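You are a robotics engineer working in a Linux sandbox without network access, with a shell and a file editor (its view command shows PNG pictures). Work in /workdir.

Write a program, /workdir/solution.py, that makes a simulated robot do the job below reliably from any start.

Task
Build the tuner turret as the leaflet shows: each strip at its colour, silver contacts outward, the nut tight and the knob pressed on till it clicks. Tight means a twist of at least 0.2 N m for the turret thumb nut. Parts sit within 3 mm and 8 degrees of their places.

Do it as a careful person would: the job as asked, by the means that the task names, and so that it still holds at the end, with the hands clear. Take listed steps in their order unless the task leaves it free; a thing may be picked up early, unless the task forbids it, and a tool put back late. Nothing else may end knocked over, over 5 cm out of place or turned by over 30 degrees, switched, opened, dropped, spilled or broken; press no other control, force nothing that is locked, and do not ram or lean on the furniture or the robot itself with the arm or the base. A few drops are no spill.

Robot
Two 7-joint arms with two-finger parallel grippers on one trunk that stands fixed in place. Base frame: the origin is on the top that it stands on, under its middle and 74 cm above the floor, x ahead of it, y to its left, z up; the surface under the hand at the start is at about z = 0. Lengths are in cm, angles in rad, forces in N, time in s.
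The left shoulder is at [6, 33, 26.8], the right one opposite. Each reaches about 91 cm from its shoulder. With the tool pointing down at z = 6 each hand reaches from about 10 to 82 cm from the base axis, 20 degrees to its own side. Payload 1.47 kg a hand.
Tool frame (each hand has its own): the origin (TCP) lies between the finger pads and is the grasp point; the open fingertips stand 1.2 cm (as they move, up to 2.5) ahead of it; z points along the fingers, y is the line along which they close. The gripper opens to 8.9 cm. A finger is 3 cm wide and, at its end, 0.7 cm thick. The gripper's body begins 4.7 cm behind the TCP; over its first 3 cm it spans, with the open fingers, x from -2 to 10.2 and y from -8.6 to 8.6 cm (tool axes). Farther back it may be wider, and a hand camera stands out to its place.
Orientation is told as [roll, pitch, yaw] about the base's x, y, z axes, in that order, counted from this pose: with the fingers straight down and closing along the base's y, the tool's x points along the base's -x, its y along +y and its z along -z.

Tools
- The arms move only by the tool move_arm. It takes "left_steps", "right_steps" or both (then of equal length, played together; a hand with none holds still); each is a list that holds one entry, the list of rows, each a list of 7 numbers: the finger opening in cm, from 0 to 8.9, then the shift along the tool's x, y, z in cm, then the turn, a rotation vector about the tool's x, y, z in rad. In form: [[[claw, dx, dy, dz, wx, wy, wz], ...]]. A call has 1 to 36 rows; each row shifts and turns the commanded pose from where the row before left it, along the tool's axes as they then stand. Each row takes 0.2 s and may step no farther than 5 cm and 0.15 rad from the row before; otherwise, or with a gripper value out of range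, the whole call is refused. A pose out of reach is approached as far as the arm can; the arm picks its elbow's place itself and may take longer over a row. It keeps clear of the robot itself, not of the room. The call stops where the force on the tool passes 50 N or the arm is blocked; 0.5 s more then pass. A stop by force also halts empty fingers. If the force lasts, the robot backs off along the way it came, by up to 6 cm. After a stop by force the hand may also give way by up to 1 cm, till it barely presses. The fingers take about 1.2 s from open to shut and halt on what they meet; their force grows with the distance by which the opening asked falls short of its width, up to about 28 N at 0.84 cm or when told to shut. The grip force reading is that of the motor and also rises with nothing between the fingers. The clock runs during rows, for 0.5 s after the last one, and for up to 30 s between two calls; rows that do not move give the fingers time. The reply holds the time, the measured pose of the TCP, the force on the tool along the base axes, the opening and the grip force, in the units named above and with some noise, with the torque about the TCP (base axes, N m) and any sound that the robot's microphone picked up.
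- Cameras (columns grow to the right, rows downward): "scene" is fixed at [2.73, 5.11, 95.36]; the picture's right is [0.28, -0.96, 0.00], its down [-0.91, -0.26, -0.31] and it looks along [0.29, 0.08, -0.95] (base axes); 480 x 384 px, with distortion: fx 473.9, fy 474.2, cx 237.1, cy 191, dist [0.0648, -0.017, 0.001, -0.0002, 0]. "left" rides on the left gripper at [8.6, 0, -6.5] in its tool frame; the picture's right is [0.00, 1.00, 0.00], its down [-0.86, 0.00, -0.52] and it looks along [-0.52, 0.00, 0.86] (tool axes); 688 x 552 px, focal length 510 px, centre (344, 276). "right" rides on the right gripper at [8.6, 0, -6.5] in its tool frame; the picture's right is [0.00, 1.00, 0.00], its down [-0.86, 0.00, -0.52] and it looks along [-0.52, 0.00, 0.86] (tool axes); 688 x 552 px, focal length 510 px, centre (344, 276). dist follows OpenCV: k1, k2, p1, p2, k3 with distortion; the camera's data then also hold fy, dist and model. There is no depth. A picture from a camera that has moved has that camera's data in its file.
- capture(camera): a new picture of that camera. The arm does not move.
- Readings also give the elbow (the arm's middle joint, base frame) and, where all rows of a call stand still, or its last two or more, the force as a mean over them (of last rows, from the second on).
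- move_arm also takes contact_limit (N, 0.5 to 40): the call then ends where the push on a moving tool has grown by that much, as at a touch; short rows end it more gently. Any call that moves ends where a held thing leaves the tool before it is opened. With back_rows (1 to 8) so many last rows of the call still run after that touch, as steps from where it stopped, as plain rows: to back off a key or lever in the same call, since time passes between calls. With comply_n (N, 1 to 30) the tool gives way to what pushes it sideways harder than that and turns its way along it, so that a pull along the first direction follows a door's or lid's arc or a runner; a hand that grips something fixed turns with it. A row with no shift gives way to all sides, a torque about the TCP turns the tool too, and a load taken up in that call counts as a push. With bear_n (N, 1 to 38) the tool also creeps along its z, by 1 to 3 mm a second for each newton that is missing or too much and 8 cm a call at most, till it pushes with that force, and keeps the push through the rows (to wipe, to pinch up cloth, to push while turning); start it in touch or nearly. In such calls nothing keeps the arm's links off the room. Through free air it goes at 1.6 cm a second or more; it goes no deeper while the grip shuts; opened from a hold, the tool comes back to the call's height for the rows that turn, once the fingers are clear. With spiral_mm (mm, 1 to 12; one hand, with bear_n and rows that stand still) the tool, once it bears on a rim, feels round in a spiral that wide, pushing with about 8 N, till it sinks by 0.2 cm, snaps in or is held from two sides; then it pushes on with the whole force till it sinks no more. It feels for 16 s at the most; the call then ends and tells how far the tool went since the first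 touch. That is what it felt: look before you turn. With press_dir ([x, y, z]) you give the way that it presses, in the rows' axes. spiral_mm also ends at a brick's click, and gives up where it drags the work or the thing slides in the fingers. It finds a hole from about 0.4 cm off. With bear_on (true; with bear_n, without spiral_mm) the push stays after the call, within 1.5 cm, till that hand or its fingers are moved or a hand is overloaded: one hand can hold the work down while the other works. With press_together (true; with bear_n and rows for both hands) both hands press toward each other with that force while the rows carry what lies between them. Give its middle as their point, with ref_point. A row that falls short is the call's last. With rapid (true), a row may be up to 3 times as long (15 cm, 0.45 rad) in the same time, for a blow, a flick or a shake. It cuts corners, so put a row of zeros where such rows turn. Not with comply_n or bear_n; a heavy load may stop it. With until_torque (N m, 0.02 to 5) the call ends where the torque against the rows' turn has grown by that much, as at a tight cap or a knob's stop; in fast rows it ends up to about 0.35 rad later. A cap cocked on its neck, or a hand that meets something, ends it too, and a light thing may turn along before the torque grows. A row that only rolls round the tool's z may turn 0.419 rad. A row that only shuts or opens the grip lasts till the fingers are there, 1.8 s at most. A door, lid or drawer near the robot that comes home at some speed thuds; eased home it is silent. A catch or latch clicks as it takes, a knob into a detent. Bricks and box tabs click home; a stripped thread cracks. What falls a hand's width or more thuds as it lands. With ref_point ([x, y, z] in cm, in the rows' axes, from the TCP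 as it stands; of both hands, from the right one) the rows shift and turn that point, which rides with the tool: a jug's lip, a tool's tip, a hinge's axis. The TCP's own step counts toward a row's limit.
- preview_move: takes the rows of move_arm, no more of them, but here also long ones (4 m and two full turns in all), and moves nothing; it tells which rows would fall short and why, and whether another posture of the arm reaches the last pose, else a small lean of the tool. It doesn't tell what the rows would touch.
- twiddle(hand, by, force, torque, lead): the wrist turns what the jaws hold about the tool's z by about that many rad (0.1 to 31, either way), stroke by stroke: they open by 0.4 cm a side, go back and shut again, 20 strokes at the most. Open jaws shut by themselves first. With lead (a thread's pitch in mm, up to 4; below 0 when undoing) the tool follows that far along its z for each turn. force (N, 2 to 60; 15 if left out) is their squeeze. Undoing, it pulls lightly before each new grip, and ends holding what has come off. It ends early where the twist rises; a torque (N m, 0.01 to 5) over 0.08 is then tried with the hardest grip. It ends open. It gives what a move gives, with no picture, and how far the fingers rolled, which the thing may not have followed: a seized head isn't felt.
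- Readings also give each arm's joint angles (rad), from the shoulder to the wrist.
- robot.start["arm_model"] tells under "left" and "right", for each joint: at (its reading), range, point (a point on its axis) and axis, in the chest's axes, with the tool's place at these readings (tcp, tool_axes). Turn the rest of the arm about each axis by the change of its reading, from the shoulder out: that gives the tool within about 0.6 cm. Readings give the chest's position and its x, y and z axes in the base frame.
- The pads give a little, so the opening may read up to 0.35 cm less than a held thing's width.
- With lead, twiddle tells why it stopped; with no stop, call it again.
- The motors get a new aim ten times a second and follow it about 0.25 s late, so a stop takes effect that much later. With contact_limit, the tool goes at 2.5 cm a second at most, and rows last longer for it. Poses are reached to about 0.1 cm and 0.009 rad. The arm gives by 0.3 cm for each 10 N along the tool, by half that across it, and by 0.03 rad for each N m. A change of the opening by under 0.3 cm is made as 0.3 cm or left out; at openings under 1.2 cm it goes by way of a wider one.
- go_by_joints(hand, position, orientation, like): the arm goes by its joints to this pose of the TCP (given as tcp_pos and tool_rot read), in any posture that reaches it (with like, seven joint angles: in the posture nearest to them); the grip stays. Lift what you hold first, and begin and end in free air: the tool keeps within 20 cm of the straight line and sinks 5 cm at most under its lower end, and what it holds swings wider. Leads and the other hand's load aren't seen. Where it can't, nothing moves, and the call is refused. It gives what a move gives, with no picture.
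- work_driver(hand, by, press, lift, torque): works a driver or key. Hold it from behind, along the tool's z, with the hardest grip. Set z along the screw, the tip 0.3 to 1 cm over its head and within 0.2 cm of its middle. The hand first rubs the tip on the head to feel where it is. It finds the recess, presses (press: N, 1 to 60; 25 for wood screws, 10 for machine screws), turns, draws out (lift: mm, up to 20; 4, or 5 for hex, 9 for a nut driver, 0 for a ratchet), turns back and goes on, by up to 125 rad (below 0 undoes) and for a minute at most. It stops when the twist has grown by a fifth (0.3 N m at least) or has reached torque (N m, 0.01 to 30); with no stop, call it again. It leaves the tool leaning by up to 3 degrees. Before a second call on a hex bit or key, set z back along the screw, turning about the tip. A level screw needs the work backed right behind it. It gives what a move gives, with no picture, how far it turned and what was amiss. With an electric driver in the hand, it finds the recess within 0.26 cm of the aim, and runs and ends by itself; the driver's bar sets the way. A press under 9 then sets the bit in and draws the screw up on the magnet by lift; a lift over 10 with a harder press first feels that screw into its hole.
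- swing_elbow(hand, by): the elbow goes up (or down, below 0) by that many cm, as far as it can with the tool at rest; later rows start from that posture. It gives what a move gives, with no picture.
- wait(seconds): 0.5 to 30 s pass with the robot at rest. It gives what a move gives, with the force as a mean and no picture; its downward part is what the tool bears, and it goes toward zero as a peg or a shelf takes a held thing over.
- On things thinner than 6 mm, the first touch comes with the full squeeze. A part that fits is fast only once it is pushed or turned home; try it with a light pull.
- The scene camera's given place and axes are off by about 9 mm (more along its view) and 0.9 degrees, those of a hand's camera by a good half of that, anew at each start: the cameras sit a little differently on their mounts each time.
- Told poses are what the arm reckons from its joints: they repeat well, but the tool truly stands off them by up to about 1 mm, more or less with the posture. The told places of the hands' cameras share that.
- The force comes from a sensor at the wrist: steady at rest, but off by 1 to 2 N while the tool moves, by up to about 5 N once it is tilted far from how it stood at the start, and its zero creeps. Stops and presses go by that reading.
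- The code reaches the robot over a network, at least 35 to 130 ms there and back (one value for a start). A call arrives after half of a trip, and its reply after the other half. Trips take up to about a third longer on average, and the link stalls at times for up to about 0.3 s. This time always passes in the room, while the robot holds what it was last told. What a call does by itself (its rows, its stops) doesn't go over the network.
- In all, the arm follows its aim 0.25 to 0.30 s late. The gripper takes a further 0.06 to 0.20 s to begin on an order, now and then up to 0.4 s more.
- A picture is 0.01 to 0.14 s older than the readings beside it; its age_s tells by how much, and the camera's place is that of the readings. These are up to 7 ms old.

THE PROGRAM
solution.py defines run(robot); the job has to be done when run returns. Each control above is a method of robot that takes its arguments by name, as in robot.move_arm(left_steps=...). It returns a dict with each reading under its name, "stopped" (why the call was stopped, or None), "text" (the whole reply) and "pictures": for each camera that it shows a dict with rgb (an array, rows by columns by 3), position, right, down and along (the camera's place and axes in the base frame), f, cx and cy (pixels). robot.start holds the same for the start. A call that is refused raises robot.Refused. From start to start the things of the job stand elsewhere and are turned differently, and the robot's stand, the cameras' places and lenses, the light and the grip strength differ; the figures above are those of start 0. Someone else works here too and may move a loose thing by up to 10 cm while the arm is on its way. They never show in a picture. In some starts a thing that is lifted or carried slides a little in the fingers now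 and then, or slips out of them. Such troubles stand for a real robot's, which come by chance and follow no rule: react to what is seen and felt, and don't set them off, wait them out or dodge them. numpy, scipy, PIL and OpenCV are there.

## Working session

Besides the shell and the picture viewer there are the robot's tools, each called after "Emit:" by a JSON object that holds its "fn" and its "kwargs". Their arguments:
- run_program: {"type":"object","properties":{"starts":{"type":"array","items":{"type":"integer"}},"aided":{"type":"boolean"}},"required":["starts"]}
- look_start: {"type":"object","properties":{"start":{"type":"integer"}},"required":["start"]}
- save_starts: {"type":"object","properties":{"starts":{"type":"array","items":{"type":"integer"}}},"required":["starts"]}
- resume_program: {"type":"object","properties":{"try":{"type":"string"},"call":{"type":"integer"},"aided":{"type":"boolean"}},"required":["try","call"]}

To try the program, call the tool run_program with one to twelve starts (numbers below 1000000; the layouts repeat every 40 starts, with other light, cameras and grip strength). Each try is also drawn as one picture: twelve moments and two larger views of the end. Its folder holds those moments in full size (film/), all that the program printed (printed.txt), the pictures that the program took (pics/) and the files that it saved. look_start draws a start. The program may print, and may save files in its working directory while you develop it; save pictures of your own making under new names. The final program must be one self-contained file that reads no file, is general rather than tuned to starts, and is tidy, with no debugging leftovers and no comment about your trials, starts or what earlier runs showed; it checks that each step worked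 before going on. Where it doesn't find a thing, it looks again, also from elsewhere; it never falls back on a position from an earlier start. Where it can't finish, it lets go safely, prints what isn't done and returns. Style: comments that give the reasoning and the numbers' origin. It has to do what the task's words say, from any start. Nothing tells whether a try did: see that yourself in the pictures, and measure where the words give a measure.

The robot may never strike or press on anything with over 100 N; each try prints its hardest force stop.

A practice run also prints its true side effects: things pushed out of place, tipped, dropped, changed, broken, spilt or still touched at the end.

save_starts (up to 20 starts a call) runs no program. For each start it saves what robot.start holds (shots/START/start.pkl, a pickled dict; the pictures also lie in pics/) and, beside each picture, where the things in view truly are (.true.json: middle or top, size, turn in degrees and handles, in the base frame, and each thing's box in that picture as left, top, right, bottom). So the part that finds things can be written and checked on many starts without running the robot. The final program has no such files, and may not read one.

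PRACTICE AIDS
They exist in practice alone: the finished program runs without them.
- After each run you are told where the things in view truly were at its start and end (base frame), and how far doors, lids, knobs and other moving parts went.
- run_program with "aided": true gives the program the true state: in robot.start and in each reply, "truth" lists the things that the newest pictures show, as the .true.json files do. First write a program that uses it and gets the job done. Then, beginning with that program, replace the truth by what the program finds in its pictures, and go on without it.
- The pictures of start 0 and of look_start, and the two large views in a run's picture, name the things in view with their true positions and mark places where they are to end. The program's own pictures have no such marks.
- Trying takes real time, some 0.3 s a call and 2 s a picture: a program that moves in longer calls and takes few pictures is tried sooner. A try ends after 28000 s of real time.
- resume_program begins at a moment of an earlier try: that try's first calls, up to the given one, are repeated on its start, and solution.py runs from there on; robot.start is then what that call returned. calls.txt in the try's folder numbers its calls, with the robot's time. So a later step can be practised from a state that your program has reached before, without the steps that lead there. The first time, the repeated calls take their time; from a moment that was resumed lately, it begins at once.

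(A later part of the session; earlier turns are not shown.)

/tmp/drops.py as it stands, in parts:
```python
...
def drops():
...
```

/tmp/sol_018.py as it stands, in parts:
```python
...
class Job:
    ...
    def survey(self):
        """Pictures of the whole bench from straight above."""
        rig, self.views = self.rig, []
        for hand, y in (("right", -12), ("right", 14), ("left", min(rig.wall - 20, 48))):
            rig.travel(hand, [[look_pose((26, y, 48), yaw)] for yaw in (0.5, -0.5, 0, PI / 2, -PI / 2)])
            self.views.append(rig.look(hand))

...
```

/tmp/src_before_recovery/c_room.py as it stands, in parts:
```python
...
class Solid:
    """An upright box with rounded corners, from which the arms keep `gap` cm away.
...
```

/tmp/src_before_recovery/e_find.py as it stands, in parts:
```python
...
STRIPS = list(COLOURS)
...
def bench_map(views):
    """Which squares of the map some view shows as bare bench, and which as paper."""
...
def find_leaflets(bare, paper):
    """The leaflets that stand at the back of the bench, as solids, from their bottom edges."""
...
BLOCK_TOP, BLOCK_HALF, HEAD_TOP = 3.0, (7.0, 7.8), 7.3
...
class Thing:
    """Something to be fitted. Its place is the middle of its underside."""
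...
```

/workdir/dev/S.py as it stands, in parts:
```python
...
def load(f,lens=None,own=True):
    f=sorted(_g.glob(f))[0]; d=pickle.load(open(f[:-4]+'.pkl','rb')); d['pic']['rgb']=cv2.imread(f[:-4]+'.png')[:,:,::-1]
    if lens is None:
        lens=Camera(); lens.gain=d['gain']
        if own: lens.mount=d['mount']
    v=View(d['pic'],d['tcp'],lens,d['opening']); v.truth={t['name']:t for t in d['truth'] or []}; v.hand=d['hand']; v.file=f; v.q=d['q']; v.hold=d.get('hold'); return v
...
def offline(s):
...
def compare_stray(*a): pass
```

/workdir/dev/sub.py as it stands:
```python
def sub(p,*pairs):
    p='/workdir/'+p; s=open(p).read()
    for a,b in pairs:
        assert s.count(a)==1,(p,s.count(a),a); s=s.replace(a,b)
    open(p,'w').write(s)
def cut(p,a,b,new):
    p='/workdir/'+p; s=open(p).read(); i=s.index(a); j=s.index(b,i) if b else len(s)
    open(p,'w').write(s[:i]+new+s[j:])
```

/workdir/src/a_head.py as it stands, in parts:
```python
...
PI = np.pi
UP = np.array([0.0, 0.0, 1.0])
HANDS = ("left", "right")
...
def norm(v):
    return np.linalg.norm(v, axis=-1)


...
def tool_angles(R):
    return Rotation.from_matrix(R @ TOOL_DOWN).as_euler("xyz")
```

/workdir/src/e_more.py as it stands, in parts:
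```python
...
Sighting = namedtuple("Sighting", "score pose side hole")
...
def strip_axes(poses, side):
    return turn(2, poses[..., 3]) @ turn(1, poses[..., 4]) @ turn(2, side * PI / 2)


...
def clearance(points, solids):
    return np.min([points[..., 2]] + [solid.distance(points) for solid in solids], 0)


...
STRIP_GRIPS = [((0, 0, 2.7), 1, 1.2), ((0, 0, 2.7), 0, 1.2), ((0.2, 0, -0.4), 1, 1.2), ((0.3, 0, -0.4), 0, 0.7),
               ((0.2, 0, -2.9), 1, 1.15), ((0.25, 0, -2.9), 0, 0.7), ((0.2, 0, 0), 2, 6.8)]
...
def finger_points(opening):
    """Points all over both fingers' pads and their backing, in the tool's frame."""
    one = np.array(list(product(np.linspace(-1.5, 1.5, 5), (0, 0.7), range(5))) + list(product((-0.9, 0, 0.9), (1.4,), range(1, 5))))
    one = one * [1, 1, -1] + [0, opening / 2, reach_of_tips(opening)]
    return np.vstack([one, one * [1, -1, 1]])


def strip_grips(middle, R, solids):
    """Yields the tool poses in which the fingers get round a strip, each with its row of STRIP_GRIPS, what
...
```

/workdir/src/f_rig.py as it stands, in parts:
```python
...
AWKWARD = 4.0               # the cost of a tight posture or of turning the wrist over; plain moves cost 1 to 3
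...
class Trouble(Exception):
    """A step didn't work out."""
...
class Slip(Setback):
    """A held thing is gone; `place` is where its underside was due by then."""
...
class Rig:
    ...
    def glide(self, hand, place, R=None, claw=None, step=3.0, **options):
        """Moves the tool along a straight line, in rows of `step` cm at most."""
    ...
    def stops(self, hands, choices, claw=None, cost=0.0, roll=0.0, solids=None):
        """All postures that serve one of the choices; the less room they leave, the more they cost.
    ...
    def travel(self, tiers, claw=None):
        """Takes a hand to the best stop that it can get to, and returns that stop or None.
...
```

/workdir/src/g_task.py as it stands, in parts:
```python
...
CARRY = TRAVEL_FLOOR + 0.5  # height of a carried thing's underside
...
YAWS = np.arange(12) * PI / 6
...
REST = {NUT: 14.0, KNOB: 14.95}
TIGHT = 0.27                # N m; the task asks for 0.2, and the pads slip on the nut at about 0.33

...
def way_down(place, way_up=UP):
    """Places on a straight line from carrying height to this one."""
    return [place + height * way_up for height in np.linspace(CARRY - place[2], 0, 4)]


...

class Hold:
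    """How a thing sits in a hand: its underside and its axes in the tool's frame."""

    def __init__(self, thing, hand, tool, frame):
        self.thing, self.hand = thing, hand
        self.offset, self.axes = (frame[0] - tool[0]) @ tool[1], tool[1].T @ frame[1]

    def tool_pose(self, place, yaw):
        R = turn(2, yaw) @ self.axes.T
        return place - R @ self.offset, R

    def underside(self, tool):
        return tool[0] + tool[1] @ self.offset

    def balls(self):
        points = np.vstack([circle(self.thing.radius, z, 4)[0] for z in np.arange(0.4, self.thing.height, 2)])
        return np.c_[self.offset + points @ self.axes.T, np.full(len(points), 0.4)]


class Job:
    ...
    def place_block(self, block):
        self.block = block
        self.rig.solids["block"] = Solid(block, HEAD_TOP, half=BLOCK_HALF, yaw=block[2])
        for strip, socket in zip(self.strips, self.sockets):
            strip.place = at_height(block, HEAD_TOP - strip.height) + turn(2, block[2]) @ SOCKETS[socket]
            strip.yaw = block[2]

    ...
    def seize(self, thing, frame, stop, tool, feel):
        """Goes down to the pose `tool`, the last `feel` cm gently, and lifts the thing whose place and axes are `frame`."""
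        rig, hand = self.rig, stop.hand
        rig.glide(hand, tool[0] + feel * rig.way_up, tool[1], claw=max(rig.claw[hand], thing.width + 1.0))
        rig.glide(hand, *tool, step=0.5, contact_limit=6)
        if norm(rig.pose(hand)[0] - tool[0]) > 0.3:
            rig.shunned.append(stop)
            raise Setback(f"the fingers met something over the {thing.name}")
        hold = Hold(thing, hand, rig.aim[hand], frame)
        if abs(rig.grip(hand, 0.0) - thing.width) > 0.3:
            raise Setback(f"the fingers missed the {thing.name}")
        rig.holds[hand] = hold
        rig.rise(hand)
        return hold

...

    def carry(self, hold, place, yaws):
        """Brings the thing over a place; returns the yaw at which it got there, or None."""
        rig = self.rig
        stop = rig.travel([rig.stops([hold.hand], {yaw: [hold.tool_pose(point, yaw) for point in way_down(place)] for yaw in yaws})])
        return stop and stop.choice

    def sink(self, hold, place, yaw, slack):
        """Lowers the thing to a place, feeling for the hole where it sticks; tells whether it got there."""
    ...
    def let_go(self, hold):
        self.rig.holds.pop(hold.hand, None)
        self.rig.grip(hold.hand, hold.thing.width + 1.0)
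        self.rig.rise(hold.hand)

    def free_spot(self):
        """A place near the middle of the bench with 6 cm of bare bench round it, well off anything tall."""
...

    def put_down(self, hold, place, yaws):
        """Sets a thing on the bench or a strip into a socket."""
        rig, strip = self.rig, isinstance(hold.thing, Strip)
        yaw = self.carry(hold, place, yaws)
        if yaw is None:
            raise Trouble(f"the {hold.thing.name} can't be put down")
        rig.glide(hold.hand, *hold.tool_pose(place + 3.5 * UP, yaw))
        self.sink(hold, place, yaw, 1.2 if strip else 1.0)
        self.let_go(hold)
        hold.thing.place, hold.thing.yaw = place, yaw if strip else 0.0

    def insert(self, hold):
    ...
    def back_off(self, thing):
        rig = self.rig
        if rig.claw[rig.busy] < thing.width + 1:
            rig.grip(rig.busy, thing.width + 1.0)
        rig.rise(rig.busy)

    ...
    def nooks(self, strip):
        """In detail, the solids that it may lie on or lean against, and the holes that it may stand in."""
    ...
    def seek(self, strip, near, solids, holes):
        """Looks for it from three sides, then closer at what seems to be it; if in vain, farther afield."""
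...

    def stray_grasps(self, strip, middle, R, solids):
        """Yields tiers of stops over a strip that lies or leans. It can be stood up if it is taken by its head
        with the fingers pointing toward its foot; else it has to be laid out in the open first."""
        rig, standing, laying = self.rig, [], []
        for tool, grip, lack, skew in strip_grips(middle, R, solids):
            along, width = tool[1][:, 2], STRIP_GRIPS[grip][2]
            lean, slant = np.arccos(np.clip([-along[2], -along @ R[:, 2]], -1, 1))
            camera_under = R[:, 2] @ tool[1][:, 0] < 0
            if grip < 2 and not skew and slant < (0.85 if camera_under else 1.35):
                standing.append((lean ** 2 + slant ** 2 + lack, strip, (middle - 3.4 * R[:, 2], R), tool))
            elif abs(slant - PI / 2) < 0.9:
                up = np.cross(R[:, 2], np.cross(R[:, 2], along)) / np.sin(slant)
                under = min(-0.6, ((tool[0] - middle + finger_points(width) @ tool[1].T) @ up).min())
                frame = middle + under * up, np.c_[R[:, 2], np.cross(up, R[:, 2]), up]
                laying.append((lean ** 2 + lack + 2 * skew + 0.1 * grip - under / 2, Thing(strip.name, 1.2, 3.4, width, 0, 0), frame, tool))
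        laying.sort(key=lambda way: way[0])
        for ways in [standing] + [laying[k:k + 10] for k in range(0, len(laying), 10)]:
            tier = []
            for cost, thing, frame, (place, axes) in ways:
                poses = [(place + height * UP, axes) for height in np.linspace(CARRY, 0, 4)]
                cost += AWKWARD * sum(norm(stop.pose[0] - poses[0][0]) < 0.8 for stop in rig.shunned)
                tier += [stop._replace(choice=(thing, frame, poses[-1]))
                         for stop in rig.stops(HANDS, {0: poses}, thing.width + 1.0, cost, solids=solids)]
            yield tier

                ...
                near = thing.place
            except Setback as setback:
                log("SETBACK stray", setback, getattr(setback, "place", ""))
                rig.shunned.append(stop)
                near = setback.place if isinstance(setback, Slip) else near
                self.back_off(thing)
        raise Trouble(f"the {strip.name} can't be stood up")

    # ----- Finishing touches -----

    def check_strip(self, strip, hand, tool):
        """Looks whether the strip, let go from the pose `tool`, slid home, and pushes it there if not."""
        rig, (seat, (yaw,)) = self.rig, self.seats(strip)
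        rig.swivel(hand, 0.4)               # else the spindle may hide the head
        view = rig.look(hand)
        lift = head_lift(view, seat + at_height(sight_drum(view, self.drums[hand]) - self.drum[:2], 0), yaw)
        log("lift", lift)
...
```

```bash
cd /workdir && cp -r src /tmp/src_before_socket && cat > /tmp/e.py <<'EOF'
exec(open('/workdir/dev/sub.py').read())
cut('src/g_task.py','    def stray_grasps(self','    # ----- Finishing touches', '''    def stray_stops(self, ways, goals, solids):
        """Stops over a stray strip from which one of these ways to take it leads on to one of the goals (place, yaw)."""
        rig, found = self.rig, []
        for (cost, thing, frame, tool), hand in product(ways, HANDS):
            hold, claw = Hold(thing, hand, tool, frame), thing.width + 1.0
            poses = [(tool[0] + height * UP, tool[1]) for height in np.linspace(CARRY, 0, 4)]
            cost += AWKWARD * sum(norm(stop.pose[0] - poses[0][0]) < 0.8 for stop in rig.shunned)
            starts = rig.stops([hand], {0: poses}, claw, cost, solids=solids)
            onward = {}
            for k, (place, yaw) in enumerate(goals if starts else ()):
                end, axes = hold.tool_pose(place + EARLY * UP, yaw)
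                if clearance(end + np.vstack([finger_points(thing.width), finger_points(claw)]) @ axes.T, solids).min() > 0.2:
                    onward[k] = [hold.tool_pose(point, yaw) for point in way_down(release(thing, place))]
            end = min(rig.stops([hand], onward, claw, solids=solids), key=lambda stop: stop.cost, default=None)
            found += [start._replace(cost=start.cost + end.cost, choice=(thing, frame, tool, *goals[end.choice]))
                      for start in starts if end]
        return found

    def stray_grasps(self, strip, sighting, solids, holes):
        """Yields tiers of stops over a strip that lies or leans. Its foot is too small to stand it on the bench, so it
        goes into a free socket. If no hand can do that, it is first laid out in the open so that one can."""
        sockets = [(hole.place, hole.yaw) for hole in holes if hole.rim == BLOCK_TOP]
        standing, laying = stray_ways(strip, sighting.pose, sighting.side, solids)
        yield self.stray_stops(standing, sockets, solids)
        spot = self.free_spot()
        handy = (yaw for yaw in 5 * YAWS if any(stop.cost < AWKWARD for stop in self.stray_stops(
            stray_ways(strip, np.r_[spot + 0.6 * UP, yaw, PI / 2], sighting.side, solids)[0], sockets, solids)))
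        goals = [(spot, yaw) for yaw in islice(handy, 4)]
        log("handy", spot, [round(np.degrees(yaw)) % 360 for _, yaw in goals])
        for k in range(0, len(laying) if goals else 0, 10):
            yield self.stray_stops(laying[k:k + 10], goals, solids)

    def regain(self, strip, near):
        """Finds the strip and sees to it that it stands upright, where it can be taken as from its socket."""
        rig, (solids, holes) = self.rig, self.nooks(strip)
        for _ in range(8):
            sighting = self.seek(strip, near, solids, holes)
            near, R = sighting.pose[:3], strip_axes(sighting.pose, sighting.side)
            compare_stray(strip, sighting)
            if R[2, 2] > 0.99:
                strip.place, strip.yaw = near - 3.4 * UP, np.arctan2(R[1, 0], R[0, 0])
                return
            stop = rig.travel(self.stray_grasps(strip, sighting, solids, holes), 1.7)
            if stop is None:
                raise Trouble(f"the fingers can't get at the {strip.name}")
            thing, frame, tool, place, yaw = stop.choice
            log("stray", stop.hand, "stand" if thing is strip else "lay", thing.width, round(stop.cost, 1), tool[0], tool_angles(tool[1]), place, round(yaw, 2))
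            try:
                self.put_down(self.seize(thing, frame, stop, tool, 8.0), place, [yaw], solids)
                if thing is strip:
                    return
                near = place
            except Setback as setback:
                log("SETBACK stray", setback, getattr(setback, "place", ""))
                near = setback.place if isinstance(setback, Slip) else near
                self.back_off(thing)
        raise Trouble(f"the {strip.name} can't be stood up")

''')
sub('src/g_task.py',
('''class Hold:
    """How''','''def release(thing, place):
    """Where a thing is let go that is to end up at this place."""
    return place + EARLY * UP if isinstance(thing, Strip) else place


def stray_ways(strip, pose, side, solids):
    """The ways (cost, thing, its frame, tool pose) to take a strip that lies or leans: those that can stand it up, with
    the fingers at its head and pointing toward its foot, and those that can lay it flat, the best first."""
    middle, R, standing, laying = pose[:3], strip_axes(pose, side), [], []
    for tool, grip, lack, skew in strip_grips(middle, R, solids):
        along, width = tool[1][:, 2], STRIP_GRIPS[grip][2]
        lean, slant = np.arccos(np.clip([-along[2], -along @ R[:, 2]], -1, 1))
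        if grip < 2 and not skew and slant < 1.35:
            standing.append(((lean ** 2 + slant ** 2) / 2 + lack, strip, (middle - 3.4 * R[:, 2], R), tool))
        if abs(slant - PI / 2) < 0.9:
            up = np.cross(R[:, 2], np.cross(R[:, 2], along)) / np.sin(slant)
            under = min(-0.6, ((tool[0] - middle + finger_points(width) @ tool[1].T) @ up).min())
            frame = middle + under * up, np.c_[R[:, 2], np.cross(up, R[:, 2]), up]
            laying.append((lean ** 2 + lack + 2 * skew + 0.1 * grip - under / 2, Thing(strip.name, 1.2, 3.4, width, 0, 0), frame, tool))
    return standing, sorted(laying, key=lambda way: way[0])


class Hold:
    """How'''),
('TIGHT = 0.27 ','EARLY = 1.2                 # a strip is let go this far over the bottom of a socket, and slides down the rest\nTIGHT = 0.27 '),
('''    def carry(self, hold, place, yaws):''','''    def carry(self, hold, place, yaws, solids=None):'''),
('''        stop = rig.travel([rig.stops([hold.hand], {yaw: [hold.tool_pose(point, yaw) for point in way_down(place)] for yaw in yaws})])
''','''        ways = {yaw: [hold.tool_pose(point, yaw) for point in way_down(place)] for yaw in yaws}
        stop = rig.travel([rig.stops([hold.hand], ways, solids=solids)])
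'''),
('''    def put_down(self, hold, place, yaws):''','''    def put_down(self, hold, place, yaws, solids=None):'''),
('''        rig, strip = self.rig, isinstance(hold.thing, Strip)
        yaw = self.carry(hold, place, yaws)
        if yaw is None:
            raise Trouble(f"the {hold.thing.name} can't be put down")
        rig.glide(hold.hand, *hold.tool_pose(place + 3.5 * UP, yaw))
        self.sink(hold, place, yaw, 1.2 if strip else 1.0)
        self.let_go(hold)
        hold.thing.place, hold.thing.yaw = place, yaw if strip else 0.0
''','''        rig, thing, strip = self.rig, hold.thing, isinstance(hold.thing, Strip)
        yaw = self.carry(hold, release(thing, place), yaws, solids)
        if yaw is None:
            raise Trouble(f"the {thing.name} can't be put down")
        rig.glide(hold.hand, *hold.tool_pose(place + 3.5 * UP, yaw))
        there = self.sink(hold, release(thing, place) + 0.3 * strip * UP, yaw, 0.5 if strip else 1.0)
        self.let_go(hold)
        if strip and not there:
            raise Slip(thing, place)
        thing.place, thing.yaw = place, yaw if strip else 0.0
'''),
('''        if abs(rig.grip(hand, 0.0) - thing.width) > 0.3:
            raise''','''        if abs(rig.grip(hand, 0.0) - thing.width) > 0.3:
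            raise'''))
EOF
python /tmp/e.py && cat /tmp/drops.py && cat > /tmp/b.py <<'EOF'
exec(open('/tmp/drops.py').read())
import time,os
cache=pickle.load(open('/tmp/sight.pkl','rb'))
for d,c,fs,J in list(drops())[int(sys.argv[1])::2]:
    if sys.argv[2:] and d[-2:]+c not in sys.argv[2:]: continue
    score,pose,side,hole=cache[d,c]; R=strip_axes(pose,side)
    if R[2,2]>0.99: continue
    s=int(d[-2:]); job=offline(s); rig=job.rig
    job.drum=J['drum']; job.sockets=J['sockets']; job.place_block(J['block'])
    rig.solids['base']=Solid(job.drum,1.4,half=(6.8,6.8),yaw=job.drum[2])
    job.views=[load(f) for f in sorted(_g.glob(d+'/v00[1-3]*survey.png'))]
    rig.solids.update({f'l{k}':x for k,x in enumerate(find_leaflets(*bench_map(job.views)))})
    strip=job.strips[STRIPS.index(c)]; solids,holes=job.nooks(strip)
    t0=time.time(); out=[]; stops=[]
    def log(*a):
        if a[0]=='handy': out.append(str(a))
    for n,tier in enumerate(job.stray_grasps(strip,Sighting(score,pose,side,hole),solids,holes)):
        stops+=tier
        if stops and min(s.cost for s in stops)<AWKWARD: break
    if stops:
        b=min(stops,key=lambda s:s.cost); thing,frame,tool,place,yaw=b.choice
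        out.append(f"{'STAND' if thing is strip else 'lay'} {b.hand} cost {b.cost:.1f} w {thing.width} lean {np.degrees(np.arccos(-tool[1][2,2])):.0f} slant {np.degrees(np.arccos(-R[:,2]@tool[1][:,2])):.0f} {'u' if R[:,2]@tool[1][:,0]<0 else ''}")
    print(s,c,side,pose,'tier',n,' | '.join(out),f'{time.time()-t0:.1f}s',flush=True)
EOF
export OMP_NUM_THREADS=1 OPENBLAS_NUM_THREADS=1; (timeout 550 python /tmp/b.py 0 > /tmp/b0.txt 2>&1 &  timeout 550 python /tmp/b.py 1 > /tmp/b1.txt 2>&1; wait); cat /tmp/b0.txt /tmp/b1.txt
```

```text
exec(open('/workdir/dev/S.py').read())
import re
def drops():
    out=[]
    for d in sorted(_g.glob('/workdir/runs/030*')):
        job=pickle.load(open(d+'/job.pkl','rb'))
        for l in open(d+'/log.txt'):
            if l.startswith('DROP'):
                c=l.split()[1]; fs=sorted(_g.glob(f'{d}/v*_drop{c}.png'))
                out.append((d,c,fs,job))
    return out
74 blue 3 [25.12 19.32  0.6   2.31  1.57] tier 1 ('handy', array([21.8, -4.6,  0. ]), [0, 300, 330, 270]) | lay left cost 0.9 w 0.7 lean 0 slant 90  47.9s
74 brown 0 [33.64 19.63  0.6   3.04  1.57] tier 1 ('handy', array([21.8, -4.6,  0. ]), [0, 300, 330, 120]) | lay left cost 1.1 w 1.15 lean 0 slant 90  40.3s
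75 blue 2 [15.56 42.53  3.41 -0.02  1.5 ] tier 0 STAND left cost 1.3 w 1.2 lean 30 slant 56  5.6s
75 brown 0 [25.85 45.04  0.6   1.78  1.57] tier 1 ('handy', array([30.,  5.,  0.]), [0, 150, 300, 90]) | lay left cost 3.2 w 6.8 lean 0 slant 90 u 23.8s
76 orange 0 [24.86 39.82  0.6   2.27  1.57] tier 1 ('handy', array([40. ,  4.2,  0. ]), [300, 90, 240, 270]) | lay left cost 0.9 w 1.2 lean 15 slant 105  20.1s
76 purple 0 [22.7  17.79  0.6  -2.32  1.57] tier 1 ('handy', array([40. ,  4.2,  0. ]), [300, 90, 240, 270]) | lay left cost 0.9 w 1.2 lean 0 slant 90  31.5s
76 black 3 [24.46 34.    3.6  -1.18  1.57] tier 0 STAND left cost 2.2 w 1.2 lean 30 slant 60  8.3s
77 red 0 [14.41 39.94  0.6   0.83  1.57] tier 1 ('handy', array([30.,  5.,  0.]), [0, 150, 300, 90]) 7.7s
77 blue 2 [ 4.56 42.17  0.41  0.6   1.5 ] tier 3 ('handy', array([30.,  5.,  0.]), [0, 150, 300, 90]) 16.2s
77 brown 1 [15.87 47.88  3.6   2.89  1.57] tier 1 ('handy', array([30.,  5.,  0.]), [0, 150, 300, 90]) | lay left cost 0.7 w 1.2 lean 0 slant 90 u 26.5s
79 red 2 [22.9  15.31  1.13 -0.37  1.27] tier 2 ('handy', array([21.8, -5.6,  0. ]), [0, 300, 30, 330]) 19.9s
79 blue 2 [18.33 15.79  1.   -0.1   1.3 ] tier 0 ('handy', array([21.8, -5.6,  0. ]), [0, 150, 300, 30]) 21.8s
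79 brown 1 [30.76 16.69  0.6   0.38  1.57] tier 1 ('handy', array([21.8, -5.6,  0. ]), [0, 300, 30, 330]) | lay left cost 0.9 w 1.2 lean 15 slant 75 u 66.9s
80 blue 0 [21.15 29.09  3.6   0.89  1.57] tier 1 ('handy', array([39.8, -0.2,  0. ]), [300, 90, 240, 30]) | lay left cost 1.5 w 1.15 lean 0 slant 90 u 22.8s
80 brown 2 [29.47 21.61  5.13 -0.43  0.6 ] tier 0 STAND left cost 0.1 w 1.2 lean 15 slant 19  34.8s
82 orange 2 [25.33 47.71  5.77 -0.08  0.54] tier 0 STAND left cost 0.3 w 1.2 lean 15 slant 16  14.4s
82 black 0 [32.36 34.2   2.   -2.04  1.57] tier 1 ('handy', array([31.4,  3.6,  0. ]), [0, 150, 300, 90]) | lay left cost 0.9 w 1.2 lean 0 slant 90 u 27.4s
74 yellow 3 [19.87 44.25  0.6   2.11  1.57] tier 1 ('handy', array([21.8, -4.6,  0. ]), [0, 300, 330, 270]) | lay left cost 1.4 w 1.2 lean 15 slant 105 u 27.2s
75 yellow 2 [19.54 48.24  3.41 -1.76  1.5 ] tier 1 ('handy', array([30.,  5.,  0.]), [0, 150, 300, 90]) | lay left cost 1.8 w 1.2 lean 15 slant 71 u 19.8s
75 pink 2 [33.28 36.34  0.41 -0.76  1.5 ] tier 1 ('handy', array([30.,  5.,  0.]), [0, 150, 300, 90]) | lay left cost 1.1 w 1.15 lean 0 slant 86  36.0s
76 green 0 [25.48 28.68  3.6   2.68  1.57] tier 1 ('handy', array([40. ,  4.2,  0. ]), [300, 90, 240, 270]) | lay left cost 1.5 w 1.2 lean 0 slant 90 u 26.2s
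76 white 3 [35.62  7.35  0.6   1.37  1.57] tier 0 STAND left cost 1.4 w 1.2 lean 45 slant 45 u 4.7s
77 grey 1 [ 5.62 55.35  0.6  -1.21  1.57] tier 1 ('handy', array([30.,  5.,  0.]), [90, 180, 60, 210]) | lay left cost 1.1 w 0.7 lean 0 slant 90 u 32.5s
77 pink 0 [33.41 44.37  0.6  -2.86  1.57] tier 0 STAND left cost 1.3 w 1.2 lean 15 slant 75  5.4s
79 yellow 0 [21.36 29.58  3.6   2.03  1.57] tier 1 ('handy', array([21.8, -5.6,  0. ]), [0, 150, 300, 30]) | lay left cost 1.1 w 1.2 lean 0 slant 90 u 21.4s
79 grey 3 [28.03 25.82  3.6   0.06  1.57] tier 0 STAND left cost 0.9 w 1.2 lean 30 slant 60  4.8s
79 pink 1 [24.41 39.06  0.6  -0.38  1.57] tier 0 STAND left cost 1.3 w 1.2 lean 30 slant 60  5.7s
80 grey 1 [15.48 36.33  0.6  -1.95  1.57] tier 4 ('handy', array([39.8, -0.2,  0. ]), [300, 90, 240, 30]) 24.1s
81 green 2 [30.75 23.2   3.41 -1.65  1.5 ] tier 1 ('handy', array([35.2,  6. ,  0. ]), [300, 90, 240, 30]) | lay left cost 1.1 w 1.15 lean 0 slant 86  21.3s
81 white 0 [23.14 23.64  3.6   2.61  1.57] tier 1 ('handy', array([35.2,  6. ,  0. ]), [150, 300, 90, 240]) | lay right cost 0.8 w 1.2 lean 15 slant 105 u 25.0s
81 teal 1 [26.16 12.94  1.93  2.3   1.11] tier 0 STAND left cost 1.1 w 1.2 lean 15 slant 48 u 7.8s
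82 white 2 [22.48 40.61  3.41 -2.07  1.5 ] tier 1 ('handy', array([31.4,  3.6,  0. ]), [0, 150, 300, 90]) | lay left cost 0.7 w 1.2 lean 0 slant 86 u 25.7s
```

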